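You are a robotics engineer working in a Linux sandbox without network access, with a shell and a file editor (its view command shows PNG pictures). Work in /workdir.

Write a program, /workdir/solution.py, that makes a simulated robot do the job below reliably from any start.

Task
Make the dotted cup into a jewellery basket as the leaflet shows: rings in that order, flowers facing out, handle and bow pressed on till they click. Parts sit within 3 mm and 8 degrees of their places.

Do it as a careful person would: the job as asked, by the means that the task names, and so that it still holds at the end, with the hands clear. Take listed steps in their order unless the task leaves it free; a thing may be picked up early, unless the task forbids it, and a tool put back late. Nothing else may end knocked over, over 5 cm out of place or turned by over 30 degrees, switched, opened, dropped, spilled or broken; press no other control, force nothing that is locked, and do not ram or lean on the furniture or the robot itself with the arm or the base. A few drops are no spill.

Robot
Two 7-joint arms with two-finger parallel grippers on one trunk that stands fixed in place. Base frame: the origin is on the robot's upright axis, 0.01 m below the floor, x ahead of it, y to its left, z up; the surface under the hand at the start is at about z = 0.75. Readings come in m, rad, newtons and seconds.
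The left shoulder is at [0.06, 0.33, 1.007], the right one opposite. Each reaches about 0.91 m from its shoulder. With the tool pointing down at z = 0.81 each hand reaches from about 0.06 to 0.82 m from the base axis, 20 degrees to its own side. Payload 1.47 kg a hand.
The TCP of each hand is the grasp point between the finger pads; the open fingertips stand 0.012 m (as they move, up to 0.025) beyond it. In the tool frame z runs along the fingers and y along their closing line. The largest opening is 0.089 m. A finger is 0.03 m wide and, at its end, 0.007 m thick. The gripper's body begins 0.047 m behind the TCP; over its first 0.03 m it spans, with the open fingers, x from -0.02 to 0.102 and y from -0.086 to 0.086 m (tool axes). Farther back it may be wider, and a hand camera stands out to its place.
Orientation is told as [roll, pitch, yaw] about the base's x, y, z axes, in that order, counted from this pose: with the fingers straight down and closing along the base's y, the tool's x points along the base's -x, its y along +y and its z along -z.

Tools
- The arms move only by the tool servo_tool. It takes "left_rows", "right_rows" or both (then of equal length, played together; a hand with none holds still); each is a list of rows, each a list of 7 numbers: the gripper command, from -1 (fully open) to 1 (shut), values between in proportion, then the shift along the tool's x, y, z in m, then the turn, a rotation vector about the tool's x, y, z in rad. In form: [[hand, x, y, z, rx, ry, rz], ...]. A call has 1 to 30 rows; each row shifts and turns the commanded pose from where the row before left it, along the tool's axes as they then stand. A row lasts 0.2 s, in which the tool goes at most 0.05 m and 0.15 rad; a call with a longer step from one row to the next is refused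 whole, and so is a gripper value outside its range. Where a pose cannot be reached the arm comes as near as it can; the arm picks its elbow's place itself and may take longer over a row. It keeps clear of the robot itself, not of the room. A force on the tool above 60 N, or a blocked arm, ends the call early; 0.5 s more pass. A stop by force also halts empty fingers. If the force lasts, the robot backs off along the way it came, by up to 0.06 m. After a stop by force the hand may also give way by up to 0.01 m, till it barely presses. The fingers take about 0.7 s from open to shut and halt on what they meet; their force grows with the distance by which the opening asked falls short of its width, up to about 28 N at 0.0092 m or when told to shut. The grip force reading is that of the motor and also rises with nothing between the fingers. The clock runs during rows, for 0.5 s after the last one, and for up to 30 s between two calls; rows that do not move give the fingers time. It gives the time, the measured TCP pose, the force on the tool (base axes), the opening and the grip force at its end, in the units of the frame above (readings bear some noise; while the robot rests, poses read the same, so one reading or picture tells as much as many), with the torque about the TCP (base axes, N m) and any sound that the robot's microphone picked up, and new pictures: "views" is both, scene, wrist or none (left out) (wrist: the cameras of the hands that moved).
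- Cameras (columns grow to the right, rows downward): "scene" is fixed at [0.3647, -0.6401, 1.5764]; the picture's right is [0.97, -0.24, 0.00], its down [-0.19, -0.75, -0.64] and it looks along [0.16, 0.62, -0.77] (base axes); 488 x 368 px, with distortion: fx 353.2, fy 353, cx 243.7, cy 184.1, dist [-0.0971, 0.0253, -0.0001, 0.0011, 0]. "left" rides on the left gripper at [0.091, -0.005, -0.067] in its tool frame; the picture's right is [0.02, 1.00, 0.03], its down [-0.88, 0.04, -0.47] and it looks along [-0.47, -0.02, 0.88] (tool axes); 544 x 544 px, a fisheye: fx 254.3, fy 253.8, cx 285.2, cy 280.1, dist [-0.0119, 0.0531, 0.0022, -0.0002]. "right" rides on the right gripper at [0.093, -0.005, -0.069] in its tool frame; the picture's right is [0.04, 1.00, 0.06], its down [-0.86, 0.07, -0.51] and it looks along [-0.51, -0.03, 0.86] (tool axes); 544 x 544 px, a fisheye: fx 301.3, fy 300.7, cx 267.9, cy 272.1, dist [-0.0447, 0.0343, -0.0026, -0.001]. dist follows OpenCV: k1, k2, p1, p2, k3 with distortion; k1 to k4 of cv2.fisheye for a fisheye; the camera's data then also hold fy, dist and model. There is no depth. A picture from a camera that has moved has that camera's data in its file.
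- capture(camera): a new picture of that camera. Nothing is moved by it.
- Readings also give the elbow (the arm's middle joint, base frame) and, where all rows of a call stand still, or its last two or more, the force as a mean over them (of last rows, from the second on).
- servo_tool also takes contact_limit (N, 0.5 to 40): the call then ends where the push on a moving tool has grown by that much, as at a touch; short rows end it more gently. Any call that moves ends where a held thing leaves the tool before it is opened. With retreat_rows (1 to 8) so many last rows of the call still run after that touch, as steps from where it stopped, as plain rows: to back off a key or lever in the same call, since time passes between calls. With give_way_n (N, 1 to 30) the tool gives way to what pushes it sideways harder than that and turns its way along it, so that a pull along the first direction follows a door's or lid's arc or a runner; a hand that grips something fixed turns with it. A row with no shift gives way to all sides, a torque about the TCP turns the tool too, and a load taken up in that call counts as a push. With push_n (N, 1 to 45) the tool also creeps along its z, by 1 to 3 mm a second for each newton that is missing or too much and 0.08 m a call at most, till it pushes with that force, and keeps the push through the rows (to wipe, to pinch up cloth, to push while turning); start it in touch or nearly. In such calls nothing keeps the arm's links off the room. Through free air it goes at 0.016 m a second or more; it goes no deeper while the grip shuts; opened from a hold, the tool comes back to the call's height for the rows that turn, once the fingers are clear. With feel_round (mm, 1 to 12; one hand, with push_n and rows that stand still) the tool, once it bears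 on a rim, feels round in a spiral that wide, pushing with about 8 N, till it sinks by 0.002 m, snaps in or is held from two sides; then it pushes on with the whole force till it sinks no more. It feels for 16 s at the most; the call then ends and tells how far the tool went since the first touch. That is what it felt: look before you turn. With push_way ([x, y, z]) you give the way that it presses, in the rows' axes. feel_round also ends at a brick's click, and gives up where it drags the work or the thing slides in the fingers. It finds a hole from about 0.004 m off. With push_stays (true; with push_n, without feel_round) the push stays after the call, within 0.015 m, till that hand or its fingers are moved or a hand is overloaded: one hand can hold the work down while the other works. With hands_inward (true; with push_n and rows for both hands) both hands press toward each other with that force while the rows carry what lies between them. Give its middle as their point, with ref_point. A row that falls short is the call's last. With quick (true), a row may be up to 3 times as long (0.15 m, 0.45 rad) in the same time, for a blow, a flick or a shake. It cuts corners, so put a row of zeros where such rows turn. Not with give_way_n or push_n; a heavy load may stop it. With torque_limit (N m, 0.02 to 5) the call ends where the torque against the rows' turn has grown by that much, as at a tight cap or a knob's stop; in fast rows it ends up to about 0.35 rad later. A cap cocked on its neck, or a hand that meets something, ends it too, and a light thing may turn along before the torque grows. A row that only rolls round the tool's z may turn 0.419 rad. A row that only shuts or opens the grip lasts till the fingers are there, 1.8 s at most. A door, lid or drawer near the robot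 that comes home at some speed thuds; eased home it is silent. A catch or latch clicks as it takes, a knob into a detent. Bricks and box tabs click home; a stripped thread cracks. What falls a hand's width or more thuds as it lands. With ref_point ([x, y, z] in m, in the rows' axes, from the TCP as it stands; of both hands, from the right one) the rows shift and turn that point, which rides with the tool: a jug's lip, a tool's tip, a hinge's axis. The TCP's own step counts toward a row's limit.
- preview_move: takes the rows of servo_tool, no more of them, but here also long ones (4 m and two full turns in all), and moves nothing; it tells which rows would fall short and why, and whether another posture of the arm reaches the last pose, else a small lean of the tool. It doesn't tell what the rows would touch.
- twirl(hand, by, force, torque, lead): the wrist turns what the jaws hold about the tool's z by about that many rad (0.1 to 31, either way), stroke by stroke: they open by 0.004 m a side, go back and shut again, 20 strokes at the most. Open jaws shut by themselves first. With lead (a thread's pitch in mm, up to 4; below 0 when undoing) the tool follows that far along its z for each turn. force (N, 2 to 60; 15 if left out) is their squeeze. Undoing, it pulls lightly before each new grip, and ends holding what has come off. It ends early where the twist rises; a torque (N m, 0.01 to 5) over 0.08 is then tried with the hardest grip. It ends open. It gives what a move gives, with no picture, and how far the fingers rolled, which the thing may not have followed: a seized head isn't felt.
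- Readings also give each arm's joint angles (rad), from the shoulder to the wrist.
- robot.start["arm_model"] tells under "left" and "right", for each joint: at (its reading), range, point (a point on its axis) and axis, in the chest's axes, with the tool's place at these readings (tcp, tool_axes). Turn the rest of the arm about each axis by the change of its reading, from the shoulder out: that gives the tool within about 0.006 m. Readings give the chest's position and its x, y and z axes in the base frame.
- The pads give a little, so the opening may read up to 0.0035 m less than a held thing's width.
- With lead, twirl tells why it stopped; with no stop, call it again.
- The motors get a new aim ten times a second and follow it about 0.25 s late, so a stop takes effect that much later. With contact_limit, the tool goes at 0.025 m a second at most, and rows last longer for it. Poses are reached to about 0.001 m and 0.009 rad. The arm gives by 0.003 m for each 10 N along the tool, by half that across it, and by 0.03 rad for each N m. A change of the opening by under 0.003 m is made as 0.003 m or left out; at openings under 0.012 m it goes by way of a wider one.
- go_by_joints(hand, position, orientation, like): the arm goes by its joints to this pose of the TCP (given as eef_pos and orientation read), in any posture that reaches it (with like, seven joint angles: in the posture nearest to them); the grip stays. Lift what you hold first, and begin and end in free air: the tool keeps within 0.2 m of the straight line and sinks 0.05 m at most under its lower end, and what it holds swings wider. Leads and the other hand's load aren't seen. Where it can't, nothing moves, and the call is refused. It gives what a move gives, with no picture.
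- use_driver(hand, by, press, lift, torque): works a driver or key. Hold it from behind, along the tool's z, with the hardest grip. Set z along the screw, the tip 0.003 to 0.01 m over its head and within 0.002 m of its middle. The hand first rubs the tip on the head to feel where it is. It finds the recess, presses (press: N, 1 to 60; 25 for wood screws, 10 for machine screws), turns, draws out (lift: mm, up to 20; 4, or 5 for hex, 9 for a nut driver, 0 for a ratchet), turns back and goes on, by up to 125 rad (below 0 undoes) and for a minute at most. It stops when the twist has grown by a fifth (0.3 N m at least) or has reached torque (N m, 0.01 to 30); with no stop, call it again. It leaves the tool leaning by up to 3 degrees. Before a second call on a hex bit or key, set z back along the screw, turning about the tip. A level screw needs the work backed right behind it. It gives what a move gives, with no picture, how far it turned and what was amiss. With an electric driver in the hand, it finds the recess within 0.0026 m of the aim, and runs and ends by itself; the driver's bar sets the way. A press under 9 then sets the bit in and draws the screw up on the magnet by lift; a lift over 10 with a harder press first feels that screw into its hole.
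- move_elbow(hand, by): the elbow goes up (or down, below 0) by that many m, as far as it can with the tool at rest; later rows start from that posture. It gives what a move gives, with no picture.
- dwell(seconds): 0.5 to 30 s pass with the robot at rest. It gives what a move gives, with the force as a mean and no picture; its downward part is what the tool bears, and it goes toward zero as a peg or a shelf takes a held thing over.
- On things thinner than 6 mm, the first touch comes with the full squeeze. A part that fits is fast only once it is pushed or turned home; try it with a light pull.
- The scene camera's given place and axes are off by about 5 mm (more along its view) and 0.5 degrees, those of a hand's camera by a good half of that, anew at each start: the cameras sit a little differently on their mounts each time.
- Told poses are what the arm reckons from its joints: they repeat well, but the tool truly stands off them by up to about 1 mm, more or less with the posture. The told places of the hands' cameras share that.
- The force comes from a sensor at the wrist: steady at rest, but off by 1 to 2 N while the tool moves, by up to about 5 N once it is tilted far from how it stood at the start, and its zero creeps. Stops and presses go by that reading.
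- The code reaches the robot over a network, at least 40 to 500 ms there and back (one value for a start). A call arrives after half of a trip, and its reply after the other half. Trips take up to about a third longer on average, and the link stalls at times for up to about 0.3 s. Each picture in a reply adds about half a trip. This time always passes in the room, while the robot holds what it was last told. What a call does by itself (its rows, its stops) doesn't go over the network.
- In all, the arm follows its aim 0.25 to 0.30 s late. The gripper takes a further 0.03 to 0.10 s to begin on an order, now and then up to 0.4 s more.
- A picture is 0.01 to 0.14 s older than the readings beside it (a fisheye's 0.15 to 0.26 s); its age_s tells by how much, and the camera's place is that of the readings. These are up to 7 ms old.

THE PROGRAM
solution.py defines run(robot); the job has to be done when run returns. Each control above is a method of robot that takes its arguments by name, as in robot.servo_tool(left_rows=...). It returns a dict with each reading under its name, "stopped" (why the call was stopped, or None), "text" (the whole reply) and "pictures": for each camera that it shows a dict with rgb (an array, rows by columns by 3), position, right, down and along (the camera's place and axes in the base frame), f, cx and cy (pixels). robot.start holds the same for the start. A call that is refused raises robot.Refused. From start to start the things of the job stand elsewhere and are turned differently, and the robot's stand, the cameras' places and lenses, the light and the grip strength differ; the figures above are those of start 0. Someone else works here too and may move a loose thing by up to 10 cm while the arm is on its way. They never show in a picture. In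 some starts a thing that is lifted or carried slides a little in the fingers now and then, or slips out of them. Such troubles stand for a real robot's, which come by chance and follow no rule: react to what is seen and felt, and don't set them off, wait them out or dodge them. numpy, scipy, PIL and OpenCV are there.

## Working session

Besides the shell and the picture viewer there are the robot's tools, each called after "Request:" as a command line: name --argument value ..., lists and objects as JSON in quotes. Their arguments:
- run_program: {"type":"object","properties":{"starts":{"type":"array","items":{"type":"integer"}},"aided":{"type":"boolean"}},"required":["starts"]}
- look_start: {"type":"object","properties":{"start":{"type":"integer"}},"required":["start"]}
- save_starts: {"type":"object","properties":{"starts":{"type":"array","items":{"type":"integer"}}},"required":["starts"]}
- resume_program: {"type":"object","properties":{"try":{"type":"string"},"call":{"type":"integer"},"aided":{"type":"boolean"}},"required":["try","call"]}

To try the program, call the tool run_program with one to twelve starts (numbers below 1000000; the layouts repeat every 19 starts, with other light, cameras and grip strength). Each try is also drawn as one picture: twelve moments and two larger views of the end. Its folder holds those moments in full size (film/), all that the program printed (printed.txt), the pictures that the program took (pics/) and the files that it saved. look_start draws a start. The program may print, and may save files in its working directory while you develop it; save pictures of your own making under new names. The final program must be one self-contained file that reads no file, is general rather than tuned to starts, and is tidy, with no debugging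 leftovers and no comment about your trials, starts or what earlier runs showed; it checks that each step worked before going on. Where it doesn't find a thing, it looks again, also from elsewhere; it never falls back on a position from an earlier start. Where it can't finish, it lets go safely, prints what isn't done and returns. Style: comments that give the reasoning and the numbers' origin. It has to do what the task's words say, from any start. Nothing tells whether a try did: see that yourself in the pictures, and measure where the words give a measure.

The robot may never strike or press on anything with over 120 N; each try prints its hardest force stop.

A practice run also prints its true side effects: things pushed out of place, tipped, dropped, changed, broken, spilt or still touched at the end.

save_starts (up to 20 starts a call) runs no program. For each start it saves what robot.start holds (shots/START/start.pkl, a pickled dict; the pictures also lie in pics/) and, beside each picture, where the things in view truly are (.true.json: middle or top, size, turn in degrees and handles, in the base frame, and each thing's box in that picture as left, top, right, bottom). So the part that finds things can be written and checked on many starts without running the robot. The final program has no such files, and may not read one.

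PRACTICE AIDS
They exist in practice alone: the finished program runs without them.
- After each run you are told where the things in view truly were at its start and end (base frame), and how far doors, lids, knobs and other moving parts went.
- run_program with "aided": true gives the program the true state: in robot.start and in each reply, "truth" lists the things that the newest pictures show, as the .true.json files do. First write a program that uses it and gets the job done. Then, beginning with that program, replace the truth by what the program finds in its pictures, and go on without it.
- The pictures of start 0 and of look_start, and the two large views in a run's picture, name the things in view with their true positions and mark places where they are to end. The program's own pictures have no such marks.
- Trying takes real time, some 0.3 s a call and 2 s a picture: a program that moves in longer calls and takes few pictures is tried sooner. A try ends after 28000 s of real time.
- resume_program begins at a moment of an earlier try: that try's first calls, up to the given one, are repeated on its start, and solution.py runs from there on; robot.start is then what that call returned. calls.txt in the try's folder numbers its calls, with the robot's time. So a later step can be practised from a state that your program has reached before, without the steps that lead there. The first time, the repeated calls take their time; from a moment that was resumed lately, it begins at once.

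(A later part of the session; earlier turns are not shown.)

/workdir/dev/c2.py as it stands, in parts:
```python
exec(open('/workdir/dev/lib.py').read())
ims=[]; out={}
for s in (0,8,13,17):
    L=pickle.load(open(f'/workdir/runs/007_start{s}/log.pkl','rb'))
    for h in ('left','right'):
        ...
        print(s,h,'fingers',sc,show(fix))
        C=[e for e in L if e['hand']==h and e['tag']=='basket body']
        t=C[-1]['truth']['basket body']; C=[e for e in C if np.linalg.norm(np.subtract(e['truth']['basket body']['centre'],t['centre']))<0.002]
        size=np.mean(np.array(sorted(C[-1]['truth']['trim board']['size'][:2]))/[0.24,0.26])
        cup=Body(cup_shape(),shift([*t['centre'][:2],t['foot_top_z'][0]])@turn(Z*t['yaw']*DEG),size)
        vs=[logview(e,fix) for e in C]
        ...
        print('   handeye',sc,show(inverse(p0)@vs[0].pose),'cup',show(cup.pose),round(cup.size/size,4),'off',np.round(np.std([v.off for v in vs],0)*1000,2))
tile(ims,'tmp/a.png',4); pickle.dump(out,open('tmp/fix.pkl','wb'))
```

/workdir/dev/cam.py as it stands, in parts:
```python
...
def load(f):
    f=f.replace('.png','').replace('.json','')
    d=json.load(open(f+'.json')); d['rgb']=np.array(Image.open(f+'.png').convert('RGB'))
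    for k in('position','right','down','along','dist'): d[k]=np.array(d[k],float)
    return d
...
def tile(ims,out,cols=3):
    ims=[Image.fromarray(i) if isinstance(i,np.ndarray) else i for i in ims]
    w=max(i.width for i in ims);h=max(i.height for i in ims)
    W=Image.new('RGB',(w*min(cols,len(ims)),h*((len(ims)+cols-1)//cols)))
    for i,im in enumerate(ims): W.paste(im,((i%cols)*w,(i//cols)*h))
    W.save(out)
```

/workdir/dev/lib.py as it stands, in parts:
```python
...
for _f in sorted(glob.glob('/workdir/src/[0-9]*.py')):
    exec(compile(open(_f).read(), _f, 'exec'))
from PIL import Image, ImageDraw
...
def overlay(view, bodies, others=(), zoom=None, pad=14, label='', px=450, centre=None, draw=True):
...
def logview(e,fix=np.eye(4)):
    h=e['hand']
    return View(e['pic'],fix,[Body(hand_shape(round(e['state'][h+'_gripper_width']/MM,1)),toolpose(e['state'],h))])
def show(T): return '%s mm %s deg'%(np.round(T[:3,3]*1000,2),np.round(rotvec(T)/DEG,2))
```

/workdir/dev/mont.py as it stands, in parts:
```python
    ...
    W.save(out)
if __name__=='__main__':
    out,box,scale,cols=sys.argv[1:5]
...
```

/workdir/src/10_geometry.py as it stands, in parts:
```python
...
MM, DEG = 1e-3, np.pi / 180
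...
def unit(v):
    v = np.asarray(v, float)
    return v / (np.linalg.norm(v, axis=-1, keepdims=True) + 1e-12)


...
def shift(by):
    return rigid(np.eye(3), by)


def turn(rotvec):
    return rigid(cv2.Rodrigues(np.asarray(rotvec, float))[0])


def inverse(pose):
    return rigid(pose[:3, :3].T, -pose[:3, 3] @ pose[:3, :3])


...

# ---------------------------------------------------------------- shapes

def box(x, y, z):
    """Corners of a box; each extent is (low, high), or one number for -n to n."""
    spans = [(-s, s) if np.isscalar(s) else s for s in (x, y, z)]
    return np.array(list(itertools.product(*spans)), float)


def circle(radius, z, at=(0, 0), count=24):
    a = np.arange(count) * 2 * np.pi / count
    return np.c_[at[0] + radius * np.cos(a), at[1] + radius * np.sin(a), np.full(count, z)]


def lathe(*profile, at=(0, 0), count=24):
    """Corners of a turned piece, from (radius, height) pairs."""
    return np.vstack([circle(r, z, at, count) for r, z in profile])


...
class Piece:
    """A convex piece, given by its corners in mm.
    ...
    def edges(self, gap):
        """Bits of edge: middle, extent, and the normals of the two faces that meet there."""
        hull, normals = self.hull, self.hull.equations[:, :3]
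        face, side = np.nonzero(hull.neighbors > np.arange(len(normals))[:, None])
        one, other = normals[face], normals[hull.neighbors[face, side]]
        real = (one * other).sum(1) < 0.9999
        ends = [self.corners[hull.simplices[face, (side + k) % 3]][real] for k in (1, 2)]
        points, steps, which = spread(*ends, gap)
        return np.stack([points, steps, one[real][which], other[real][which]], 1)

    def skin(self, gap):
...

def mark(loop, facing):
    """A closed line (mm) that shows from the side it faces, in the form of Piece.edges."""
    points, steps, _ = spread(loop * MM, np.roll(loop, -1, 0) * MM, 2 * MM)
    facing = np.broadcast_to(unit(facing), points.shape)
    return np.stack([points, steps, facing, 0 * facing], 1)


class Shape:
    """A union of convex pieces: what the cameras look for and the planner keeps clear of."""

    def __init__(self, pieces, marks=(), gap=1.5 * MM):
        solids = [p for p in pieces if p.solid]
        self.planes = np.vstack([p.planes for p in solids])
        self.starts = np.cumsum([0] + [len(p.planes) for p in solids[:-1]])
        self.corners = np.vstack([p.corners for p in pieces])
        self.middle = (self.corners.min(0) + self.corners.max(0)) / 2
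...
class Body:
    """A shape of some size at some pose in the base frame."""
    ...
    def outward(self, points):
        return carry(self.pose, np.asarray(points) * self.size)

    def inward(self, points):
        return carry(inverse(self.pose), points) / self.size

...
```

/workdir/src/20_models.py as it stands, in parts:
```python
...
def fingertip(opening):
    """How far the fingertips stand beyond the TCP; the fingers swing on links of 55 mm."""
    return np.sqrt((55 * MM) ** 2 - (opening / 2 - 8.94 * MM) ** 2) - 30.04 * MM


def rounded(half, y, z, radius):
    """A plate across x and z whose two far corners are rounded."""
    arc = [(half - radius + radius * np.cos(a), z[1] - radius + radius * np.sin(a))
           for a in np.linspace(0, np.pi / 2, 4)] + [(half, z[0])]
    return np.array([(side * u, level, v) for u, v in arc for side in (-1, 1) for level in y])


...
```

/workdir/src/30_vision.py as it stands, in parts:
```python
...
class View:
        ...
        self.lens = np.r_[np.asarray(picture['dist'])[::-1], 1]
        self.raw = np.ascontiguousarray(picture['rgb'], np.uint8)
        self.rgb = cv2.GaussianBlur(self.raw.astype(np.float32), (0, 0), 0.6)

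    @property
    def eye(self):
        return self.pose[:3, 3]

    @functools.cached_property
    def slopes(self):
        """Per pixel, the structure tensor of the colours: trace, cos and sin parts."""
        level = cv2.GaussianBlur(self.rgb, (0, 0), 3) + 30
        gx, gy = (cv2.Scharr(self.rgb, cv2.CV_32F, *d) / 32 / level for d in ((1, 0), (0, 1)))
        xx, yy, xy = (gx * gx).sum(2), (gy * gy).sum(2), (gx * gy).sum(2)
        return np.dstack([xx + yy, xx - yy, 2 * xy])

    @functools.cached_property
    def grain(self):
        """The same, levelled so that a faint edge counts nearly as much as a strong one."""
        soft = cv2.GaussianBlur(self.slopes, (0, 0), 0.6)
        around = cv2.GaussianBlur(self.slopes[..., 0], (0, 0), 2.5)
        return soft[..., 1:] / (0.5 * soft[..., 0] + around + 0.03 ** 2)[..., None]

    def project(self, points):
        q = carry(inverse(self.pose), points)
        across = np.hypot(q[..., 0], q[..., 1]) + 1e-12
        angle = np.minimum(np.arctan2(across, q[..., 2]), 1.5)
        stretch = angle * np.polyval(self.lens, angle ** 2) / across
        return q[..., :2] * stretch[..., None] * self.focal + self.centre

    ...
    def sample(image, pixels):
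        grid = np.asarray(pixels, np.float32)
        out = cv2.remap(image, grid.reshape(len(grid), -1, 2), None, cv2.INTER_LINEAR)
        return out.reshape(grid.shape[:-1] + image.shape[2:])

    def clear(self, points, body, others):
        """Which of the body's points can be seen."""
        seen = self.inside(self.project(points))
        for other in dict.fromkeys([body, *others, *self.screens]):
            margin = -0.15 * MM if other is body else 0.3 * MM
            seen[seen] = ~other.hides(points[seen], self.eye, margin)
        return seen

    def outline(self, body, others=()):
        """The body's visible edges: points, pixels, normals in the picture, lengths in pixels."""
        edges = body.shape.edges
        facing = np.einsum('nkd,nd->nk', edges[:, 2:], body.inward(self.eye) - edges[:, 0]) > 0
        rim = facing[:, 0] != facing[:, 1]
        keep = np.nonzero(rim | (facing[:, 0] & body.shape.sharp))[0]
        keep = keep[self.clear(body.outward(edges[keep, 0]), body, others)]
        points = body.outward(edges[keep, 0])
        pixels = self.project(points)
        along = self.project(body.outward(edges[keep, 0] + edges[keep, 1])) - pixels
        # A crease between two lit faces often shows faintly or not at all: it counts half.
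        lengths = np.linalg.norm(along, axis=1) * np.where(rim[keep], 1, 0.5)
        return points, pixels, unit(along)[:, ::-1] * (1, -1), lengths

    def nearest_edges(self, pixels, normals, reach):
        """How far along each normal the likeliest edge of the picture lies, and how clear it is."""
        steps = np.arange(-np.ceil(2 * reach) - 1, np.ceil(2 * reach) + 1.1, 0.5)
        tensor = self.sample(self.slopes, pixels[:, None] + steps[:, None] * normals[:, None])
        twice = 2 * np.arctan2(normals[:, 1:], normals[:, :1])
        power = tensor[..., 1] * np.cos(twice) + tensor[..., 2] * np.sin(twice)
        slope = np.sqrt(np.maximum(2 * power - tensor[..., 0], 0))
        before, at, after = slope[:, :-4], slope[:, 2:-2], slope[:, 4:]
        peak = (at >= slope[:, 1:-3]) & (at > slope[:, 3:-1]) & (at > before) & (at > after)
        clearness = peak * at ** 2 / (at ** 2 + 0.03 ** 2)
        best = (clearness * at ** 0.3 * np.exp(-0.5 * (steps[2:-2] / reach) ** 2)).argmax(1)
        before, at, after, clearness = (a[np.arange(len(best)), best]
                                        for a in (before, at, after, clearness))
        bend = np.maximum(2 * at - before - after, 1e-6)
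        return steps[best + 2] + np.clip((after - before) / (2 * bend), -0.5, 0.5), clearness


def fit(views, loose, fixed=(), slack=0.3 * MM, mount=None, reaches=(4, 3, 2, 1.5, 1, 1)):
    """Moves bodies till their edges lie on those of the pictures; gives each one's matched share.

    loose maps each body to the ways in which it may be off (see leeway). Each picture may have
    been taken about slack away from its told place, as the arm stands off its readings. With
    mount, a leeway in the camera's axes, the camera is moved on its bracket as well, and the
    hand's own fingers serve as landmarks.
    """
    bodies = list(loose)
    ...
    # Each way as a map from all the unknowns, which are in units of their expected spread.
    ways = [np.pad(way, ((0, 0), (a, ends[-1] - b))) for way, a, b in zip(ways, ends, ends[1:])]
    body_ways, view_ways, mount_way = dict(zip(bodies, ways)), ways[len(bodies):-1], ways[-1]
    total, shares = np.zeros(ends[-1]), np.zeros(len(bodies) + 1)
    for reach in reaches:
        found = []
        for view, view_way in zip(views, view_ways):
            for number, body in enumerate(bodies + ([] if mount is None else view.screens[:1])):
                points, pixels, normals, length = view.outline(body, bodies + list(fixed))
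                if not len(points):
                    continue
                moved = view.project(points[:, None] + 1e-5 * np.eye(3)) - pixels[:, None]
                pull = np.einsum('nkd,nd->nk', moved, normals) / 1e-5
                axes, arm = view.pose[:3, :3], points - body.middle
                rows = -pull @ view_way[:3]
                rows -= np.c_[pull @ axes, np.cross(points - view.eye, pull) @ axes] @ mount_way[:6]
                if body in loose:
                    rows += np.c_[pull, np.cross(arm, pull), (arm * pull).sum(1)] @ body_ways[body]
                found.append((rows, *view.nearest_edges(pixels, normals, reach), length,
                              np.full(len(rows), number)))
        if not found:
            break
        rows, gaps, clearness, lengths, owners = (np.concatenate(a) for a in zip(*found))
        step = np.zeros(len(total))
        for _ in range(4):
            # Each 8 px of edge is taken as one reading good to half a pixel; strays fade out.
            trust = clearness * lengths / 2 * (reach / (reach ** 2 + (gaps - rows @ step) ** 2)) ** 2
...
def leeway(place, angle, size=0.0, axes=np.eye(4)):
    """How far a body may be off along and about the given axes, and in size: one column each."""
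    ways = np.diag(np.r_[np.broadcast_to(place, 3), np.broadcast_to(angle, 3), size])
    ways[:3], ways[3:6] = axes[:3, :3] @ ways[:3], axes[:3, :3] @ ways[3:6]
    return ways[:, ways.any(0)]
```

View /workdir/tmp/a.png

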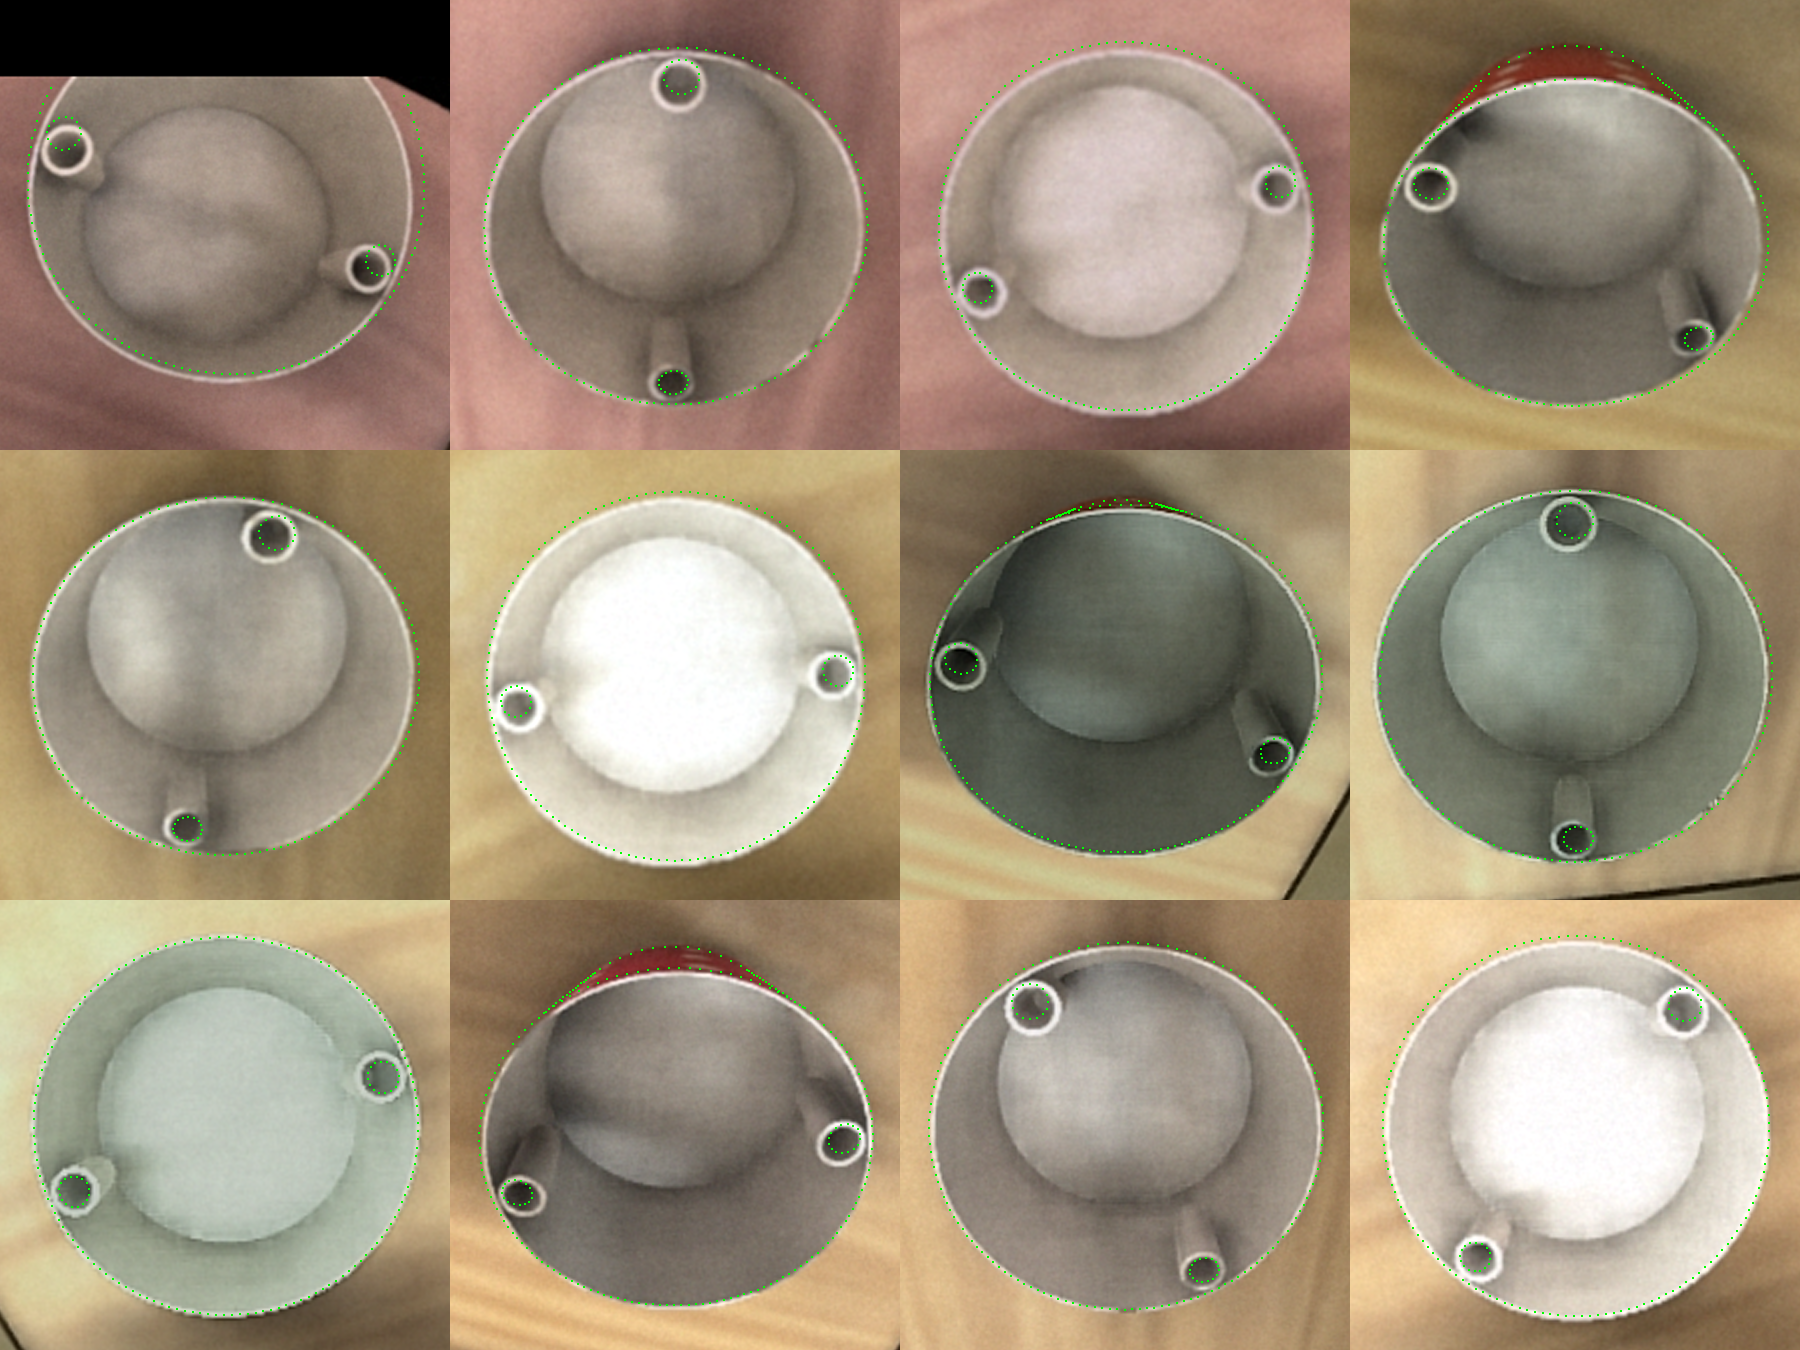

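```bash
cd /workdir && python3 - <<'E'
s=open('src/10_geometry.py').read()
s=s.replace('''        """Bits of edge: middle, extent, and the normals of the two faces that meet there."""''','''        """Bits of edge: middle, extent, the normals of the two faces, the way out, the tinge."""''')
s=s.replace('''        return np.stack([points, steps, one[real][which], other[real][which]], 1)
''','''        one, other = one[real][which], other[real][which]
        tinge = np.broadcast_to(TINGES.get(self.colour, 0), points.shape)
        return np.stack([points, steps, one, other, one + other, tinge], 1)
''')
a=s.index('def mark('); b=s.index('class Shape')
s=s[:a]+'''def brim(radius, z, colour, hole, at=(0, 0), count=24):
    """The edge of a level round face, or of a hole in one, in the form of Piece.edges."""
    points = circle(radius, z, at, count) * MM
    out = circle(1, 0, count=count)
    fields = (points, np.cross(Z, out) * radius * MM * 2 * np.pi / count, Z, 0,
              -out if hole else out, TINGES.get(colour, 0))
    return np.stack([np.broadcast_to(field, points.shape) for field in fields], 1)


'''+s[b:]
s=s.replace('''# ---------------------------------------------------------------- shapes
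''','''# ---------------------------------------------------------------- shapes

# For each colour, a mix of log red, green and blue that is higher on it than on what is around.
TINGES = dict(white=(-0.6, 0, 1), black=(-1, 0, 0), red=(1, -1, 0), blue=(-1, 0, 1),
              yellow=(0, 1, -1))

''')
open('src/10_geometry.py','w').write(s)

s=open('src/30_vision.py').read()
a=s.index('    @functools.cached_property\n    def slopes'); b=s.index('    def project(')
s=s[:a]+'''    @functools.cached_property
    def slopes(self):
        """The colours' slopes to the right and downward, and the level they are set against."""
        return (cv2.Scharr(self.rgb, cv2.CV_32F, 1, 0) / 32, cv2.Scharr(self.rgb, cv2.CV_32F, 0, 1) / 32,
                cv2.GaussianBlur(self.rgb, (0, 0), 3) + 30)

'''+s[b:]
a=s.index('    def outline('); b=s.index('def fit(')
s=s[:a]+'''    def outline(self, body, others=()):
        """The body's visible edges: points, pixels, outward normals, lengths in pixels, tinges."""
        edges = body.shape.edges
        facing = np.einsum('nkd,nd->nk', edges[:, 2:4], body.inward(self.eye) - edges[:, 0]) > 0
        rim = facing[:, 0] != facing[:, 1]
        keep = np.nonzero(rim | (facing[:, 0] & body.shape.sharp))[0]
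        keep = keep[self.clear(body.outward(edges[keep, 0]), body, others)]
        edges, rim = edges[keep], rim[keep]
        points = body.outward(edges[:, 0])
        pixels = self.project(points)
        along = self.project(body.outward(edges[:, 0] + edges[:, 1])) - pixels
        out = self.project(body.outward(edges[:, 0] + edges[:, 4] * 0.1 * MM)) - pixels
        normals = unit(along)[:, ::-1] * (1, -1)
        normals *= np.sign((normals * out).sum(1, keepdims=True))
        # A crease between two faces in view often shows faintly or not at all: it counts half.
        lengths = np.linalg.norm(along, axis=1) * np.where(rim, 1, 0.5)
        return points, pixels, normals, lengths, edges[:, 5] * rim[:, None]

    def nearest_edges(self, pixels, normals, tinges, reach):
        """How far along each normal the likeliest edge of the picture lies, and how clear it is."""
        steps = np.arange(-np.ceil(2 * reach) - 1, np.ceil(2 * reach) + 1.1, 0.5)
        line = pixels[:, None] + steps[:, None] * normals[:, None]
        level = self.sample(self.slopes[2], pixels)[:, None]
        right, down = (self.sample(slope, line) / level for slope in self.slopes[:2])
        u, v = normals.T[..., None, None]
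        across, along = right * u + down * v, right * v - down * u
        slope = np.sqrt(np.maximum((across ** 2).sum(2) - 2 * (along ** 2).sum(2), 0))
        before, at, after = slope[:, :-4], slope[:, 2:-2], slope[:, 4:]
        peak = (at >= slope[:, 1:-3]) & (at > slope[:, 3:-1]) & (at > before) & (at > after)
        wrong_way = (across[:, 2:-2] * tinges[:, None]).sum(2) > 0
        clearness = peak * at ** 2 / (at ** 2 + 0.03 ** 2) * np.where(wrong_way, 0.1, 1)
        best = (clearness * at ** 0.3 * np.exp(-0.5 * (steps[2:-2] / reach) ** 2)).argmax(1)
        before, at, after, clearness = (a[np.arange(len(best)), best]
                                        for a in (before, at, after, clearness))
        bend = np.maximum(2 * at - before - after, 1e-6)
        return steps[best + 2] + np.clip((after - before) / (2 * bend), -0.5, 0.5), clearness


'''+s[b:]
s=s.replace("points, pixels, normals, length = view.outline","points, pixels, normals, length, tinges = view.outline").replace("view.nearest_edges(pixels, normals, reach)","view.nearest_edges(pixels, normals, tinges, reach)")
open('src/30_vision.py','w').write(s)
s=open('dev/lib.py').read()
s=s.replace("exec(compile(open(_f).read(), _f, 'exec'))","""exec(compile(open(_f).read().replace('    return shares\\n', '    fit.last = dict(locals()); return shares\\n').replace('        found = []\\n', '        found = []; fit.seen = []\\n').replace('                found.append((rows,', '                fit.seen.append((body, body.inward(points), pull @ body.pose[:3, :3] * body.size, view)); found.append((rows,'), _f, 'exec'))""")
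s+='''
from scipy.spatial import cKDTree
def refine(theta, cases, free=None, rounds=5, sigma=1.0, reaches=(2, 1.5, 1)):
    """cases: dict(views, loose, build={body: fn(theta)}, kw). Joint least squares over the model's numbers."""
    keys = list(free or theta); t0 = dict(theta)
    for it in range(rounds):
        H = np.eye(len(keys)) / sigma ** 2; g = np.array([(t0[k] - theta[k]) / sigma ** 2 for k in keys]); sc = []; rms = []
        cache = {}
        def shape(fn, k):
            if (fn, k) not in cache:
                th = dict(theta)
                if k: th[k] += 0.05
                sh = fn(th); e = sh.edges
                cache[fn, k] = sh, cKDTree(np.c_[e[:, 0], e[:, 4] * 0.02])
            return cache[fn, k]
        for c in cases:
            for b, fn in c['build'].items(): b.shape = shape(fn, None)[0]
            sc.append(fit(c['views'], c['loose'], reaches=reaches, **c.get('kw', {})).max())
            L = fit.last; J = []
            for body, pts, pull, view in fit.seen:
                j = np.zeros((len(pts), len(keys)))
                if body in c['build']:
                    e0 = body.shape.edges; e0 = e0[cKDTree(e0[:, 0]).query(pts)[1]]
                    for i, k in enumerate(keys):
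                        sh, tree = shape(c['build'][body], k)
                        e = sh.edges[tree.query(np.c_[e0[:, 0], e0[:, 4] * 0.02])[1]]
                        d = e[:, 0] - e0[:, 0]; t = unit(e[:, 1]); d -= t * (d * t).sum(1, keepdims=True)
                        d[np.linalg.norm(d, axis=1) > 0.25 * MM] = 0
                        j[:, i] = (d * pull).sum(1) / 0.05
                J.append(j)
            J = np.vstack(J); A = L['rows']; w = L['trust']; r = L['gaps'] - A @ L['step']
            K = np.linalg.solve((A.T * w) @ A + np.eye(A.shape[1]), (A.T * w) @ J)
            H += (J.T * w) @ J - ((J.T * w) @ A) @ K; g += J.T @ (w * r); rms.append(np.sqrt((w * r * r).sum() / w.sum()))
        d = np.linalg.solve(H, g)
        for k, x in zip(keys, d): theta[k] += float(np.clip(x, -0.7, 0.7))
    print('share %.3f rms %.3f' % (np.mean(sc), np.mean(rms)), ', '.join('%s=%.2f(%.2f)' % (k, theta[k], s) for k, s in zip(keys, np.sqrt(np.diag(np.linalg.inv(H))))))
    return theta
'''
open('dev/lib.py','w').write(s)
E
cat > dev/c3.py <<'E'
exec(open('/workdir/dev/lib.py').read())
def cupb(t):
    inside = np.array([[t['foot'] - t['wall'], 0], [39 - t['wall'], t['H']]]); outside = np.array([[t['foot'], 0], [39, t['H']]])
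    wall = lathe(*inside, *outside, count=24).reshape(4, 24, 3)
    pieces = [Piece(wall[:, [k - 1, k]].reshape(-1, 3)-[0,0,0.2], drawn=False) for k in range(24)]
    pieces += [Piece(lathe(*outside, count=72), 'red', solid=False), Piece(lathe((32, 0), (32, 2)), drawn=False)]
    marks = [brim(t[k], t['stop'], 'white', k=='sin', (side * t['sat'], 0), 16) for side in (-1, 1) for k in ('sin','sout')]
    marks += [brim(39-t['wall'],t['H'],'white',True,count=72),brim(t['floor'],t['fz'],None,False,count=48)]
    sh=Shape(pieces, marks, 3 * MM)
    top=(sh.edges[:,0,2]>(t['H']-0.01)*MM)&(sh.edges[:,5,1]==-1)
    sh.edges[top]=np.repeat(brim(39,t['H'],'white',False,count=top.sum()),1,0)
    return sh
@functools.lru_cache(None)
def handb(w):
  def f(t):
    finger = [(rounded(t['padx'], (t['pady'], 1.5), (-t['padl'], -t['pade']), t['padr']), True),
              (rounded(t['plx'], (1.5, t['ply']), (-t['pll'], t['tip']), t['plr']), True),
              (rounded(t['bx'], (t['ply'], t['by']), (-41, -t['be']), 4), True),
              (np.vstack([box(17.5, (4, 17), (-53, -39.5)), box(14, (20, 32), (-68, -55))]), False),
              (box(14, (20, 63 - 0.24 * w), (-85, -55)), False)]
    place = (0, w / 2*(1+t['ws']/44), fingertip(w * MM) / MM+t['tw']*(w/88.8))
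    return Shape([Piece((corners + place) * (1, side, 1), 'black', drawn) for corners, drawn in finger for side in (-1, 1)]+[Piece(np.vstack([box(25, 50, (-48, -47)), box(38, 53, (-150, -110))]),drawn=False)],gap=3*MM)
  return f
th=dict(foot=33,wall=1.2,H=51,sin=3.5,sout=4.7,stop=51,sat=33,floor=32,fz=2,padx=15,pady=0,padl=38,pade=1.5,padr=4,plx=16,ply=7,pll=39,tip=0,plr=5,bx=9,by=13,be=11,ws=0,tw=0)
if __name__=='__main__':
  out=pickle.load(open('tmp/fix.pkl','rb')); cases=[];fc=[]
  for s in (0,8,13,17):
    L=pickle.load(open(f'/workdir/runs/007_start{s}/log.pkl','rb'))
    for h in ('left','right'):
        fix,pose,size=out[s,h]
        C=[e for e in L if e['hand']==h and e['tag']=='basket body']
        t=C[-1]['truth']['basket body']; C=[e for e in C if np.linalg.norm(np.subtract(e['truth']['basket body']['centre'],t['centre']))<0.002]
        cup=Body(cupb(th),shift([*t['centre'][:2],t['foot_top_z'][0]])@turn(Z*t['yaw']*DEG),size)
        vs=[logview(e,fix) for e in C]; p0=vs[0].pose@inverse(fix)
        for v in vs: v.screens=[Body(v.screens[0].shape,shift([0,0,9]))]+v.screens
        c=dict(views=vs,loose={cup:leeway(3*MM,(0,0,3*DEG),0.03)},build={cup:cupb},kw=dict(slack=0.2*MM,mount=leeway(5*MM,1*DEG)),s=s,h=h,p0=p0,cup=cup,size=size,t=t,L=L)
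        fit(vs,c['loose'],reaches=(6,5,4,3,2),**c['kw']); cases.append(c)
  refine(th,cases,['foot','wall','H','sin','sout','stop','sat','floor','fz'])
  res={}
  for c in cases:
    fix=inverse(c['p0'])@c['views'][0].pose; cup=c['cup']; res[c['s'],c['h']]=(fix,cup.pose,c['size'])
    print(c['s'],c['h'],show(fix),'cup',show(cup.pose),'top %.2f'%(cup.outward([0,0,th['H']*MM])[2]*1000),round(cup.size/c['size'],4),c['t']['centre'],c['t']['foot_top_z'],'off',np.round(np.std([v.off for v in c['views']],0)*1000,2))
  pickle.dump(res,open('tmp/fix2.pkl','wb'))
  for c in cases:
    F=[e for e in c['L'] if e['hand']==c['h'] and e['tag']=='fingers'][:4]
    for e,w in zip(F,(88.8,0,20,50)):
        v=logview(e,res[c['s'],c['h']][0]); away=shift([0,0,-30]); v.pose=away@v.pose; v.screens[0].pose=away@v.screens[0].pose
        c['views'].append(v); c['build'][v.screens[0]]=handb(w)
    c['kw']['slack']=0.07*MM
  refine(th,cases,'padx pady padl pade padr plx ply pll plr by be ws tw'.split(),rounds=6)
  ims=[]
  for c in cases:
    fix=inverse(c['p0'])@c['views'][0].pose; cup=c['cup']; res[c['s'],c['h']]=(fix,cup.pose,c['size'])
    print(c['s'],c['h'],show(fix),'cup',show(cup.pose),'top %.2f'%(cup.outward([0,0,th['H']*MM])[2]*1000),round(cup.size/c['size'],4))
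    vs=c['views'][-4:]
    if c['s'] in (8,13) and c['h']=='right':
        ims+=[overlay(v,v.screens[:1],centre=[Body(Shape([Piece(box(16,(-w/2-12,12 if w<30 else -w/2+5),(-25,25)))]),v.screens[0].pose)]) for v,w in zip(vs,(88.8,0,20,50))]
        ims+=[overlay(v,[cup]) for v in c['views'][:2]]
    p=vs[0].pose; fit(vs,{},slack=0,mount=leeway(5*MM,1*DEG)); print('      fingers alone',show(inverse(p)@vs[0].pose))
  tile(ims,'tmp/a.png',4); pickle.dump(res,open('tmp/fix3.pkl','wb'))
E
time python3 dev/c3.py
```

```text
share 0.711 rms 0.320 foot=34.14(0.09), wall=1.20(0.01), H=50.82(0.35), sin=3.69(0.01), sout=5.16(0.01), stop=50.72(0.35), sat=32.44(0.01), floor=32.06(0.04), fz=0.31(0.40)
0 left [-0.8   0.55 -0.81] mm [-0.39  0.32 -0.08] deg cup [553.28  12.84 749.49] mm [  0.     0.   -88.04] deg top 798.46 1.0038 [0.554, 0.013, 0.774] [0.75, 0.798] off [0.08 0.07 0.2 ]
0 right [ 0.44 -3.83  0.85] mm [-0.38 -0.07  0.14] deg cup [553.37  13.35 749.74] mm [  0.     0.   -88.12] deg top 798.48 0.9989 [0.554, 0.013, 0.774] [0.75, 0.798] off [0.11 0.08 0.1 ]
8 left [ 1.05  4.48 -6.77] mm [-0.03 -0.17  0.  ] deg cup [645.23   4.73 739.52] mm [  -0.     -0.   -104.58] deg top 787.92 1.0131 [0.645, 0.005, 0.763] [0.739, 0.787] off [0.12 0.07 0.01]
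8 right [ 4.24 -0.15  2.93] mm [-0.54  0.33 -0.55] deg cup [646.14   5.02 739.8 ] mm [  -0.     -0.   -103.33] deg top 787.76 1.0038 [0.645, 0.005, 0.763] [0.739, 0.787] off [0.07 0.11 0.05]
13 left [-0.02  3.5   2.77] mm [ 0.02 -0.32  0.3 ] deg cup [655.69  42.36 736.63] mm [ -0.    -0.   -94.41] deg top 789.34 0.9993 [0.656, 0.042, 0.762] [0.736, 0.789] off [0.07 0.07 0.15]
13 right [ 2.48 -0.17 -1.97] mm [ 0.34 -0.14  0.1 ] deg cup [655.84  42.7  737.48] mm [ -0.    -0.   -93.96] deg top 790.42 1.0036 [0.656, 0.042, 0.762] [0.736, 0.789] off [0.04 0.04 0.06]
17 left [-2.28  3.48  5.64] mm [-0.16 -0.08 -0.21] deg cup [620.44  84.18 746.5 ] mm [  0.     0.   -61.65] deg top 800.87 0.996 [0.62, 0.084, 0.774] [0.746, 0.801] off [0.1  0.05 0.15]
17 right [-1.22 -1.83 -1.4 ] mm [-0.03 -0.25  0.2 ] deg cup [620.41  83.29 746.48] mm [  0.     0.   -62.42] deg top 801.10 1.0006 [0.62, 0.084, 0.774] [0.746, 0.801] off [0.04 0.05 0.05]
share 0.710 rms 0.340 padx=14.63(0.03), pady=-0.02(0.01), padl=38.17(0.13), pade=0.80(0.13), padr=2.71(0.14), plx=16.77(0.04), ply=6.45(0.02), pll=39.02(0.12), plr=4.52(0.19), by=13.13(0.02), be=9.65(0.12), ws=0.27(0.03), tw=0.17(0.06)
0 left [-0.86  0.69 -0.23] mm [-0.22  0.37 -0.12] deg cup [553.37  12.79 749.02] mm [  0.     0.   -87.99] deg top 797.85 1.0007
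      fingers alone [-0.3  -1.39  0.8 ] mm [-0.74  0.13 -0.03] deg
0 right [ 0.08 -3.25  0.2 ] mm [-0.29  0.07  0.05] deg cup [553.35  13.35 749.83] mm [  0.   0. -88.] deg top 798.66 1.0009
      fingers alone [ 0.21  0.09 -0.07] mm [ 0.05 -0.07  0.08] deg
8 left [ 0.54  3.73 -4.5 ] mm [-0.01  0.13 -0.42] deg cup [645.3    4.77 738.88] mm [  -0.     -0.   -104.07] deg top 786.71 1.001
      fingers alone [-0.11 -1.3   0.58] mm [-0.69  0.02 -0.05] deg
8 right [4.99 0.17 3.2 ] mm [-0.42 -0.21  0.01] deg cup [646.16   5.03 739.74] mm [  -0.    -0.  -104.1] deg top 787.58 1.0012
      fingers alone [-0.24 -0.1   0.01] mm [-0.06  0.11  0.  ] deg
13 left [-0.65  3.28  2.95] mm [-0.01  0.08 -0.21] deg cup [655.76  42.35 735.95] mm [ -0.    -0.   -93.77] deg top 788.67 0.9994
      fingers alone [ 0.08  0.39 -0.2 ] mm [ 0.22 -0.1  -0.11] deg
13 right [ 2.33 -1.71 -0.93] mm [ 0.03 -0.02 -0.09] deg cup [655.95  42.73 735.78] mm [ -0.    -0.   -93.74] deg top 788.66 1.0024
      fingers alone [-0.07  0.23 -0.16] mm [ 0.15  0.   -0.07] deg
17 left [-2.14  3.32  4.88] mm [-0.26 -0.17 -0.  ] deg cup [620.42  84.18 745.92] mm [  0.     0.   -61.86] deg top 800.57 1.0011
      fingers alone [ 0.08 -0.03 -0.1 ] mm [0.04 0.06 0.16] deg
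17 right [-1.69 -1.67 -1.68] mm [-0.    0.13 -0.32] deg cup [620.38  83.25 746.25] mm [  0.     0.   -61.79] deg top 800.91 1.0014
      fingers alone [ 0.34 -2.18  1.03] mm [-1.19 -0.01  0.29] deg
real	0m16.302s
user	0m25.308s
sys	0m1.302s
```

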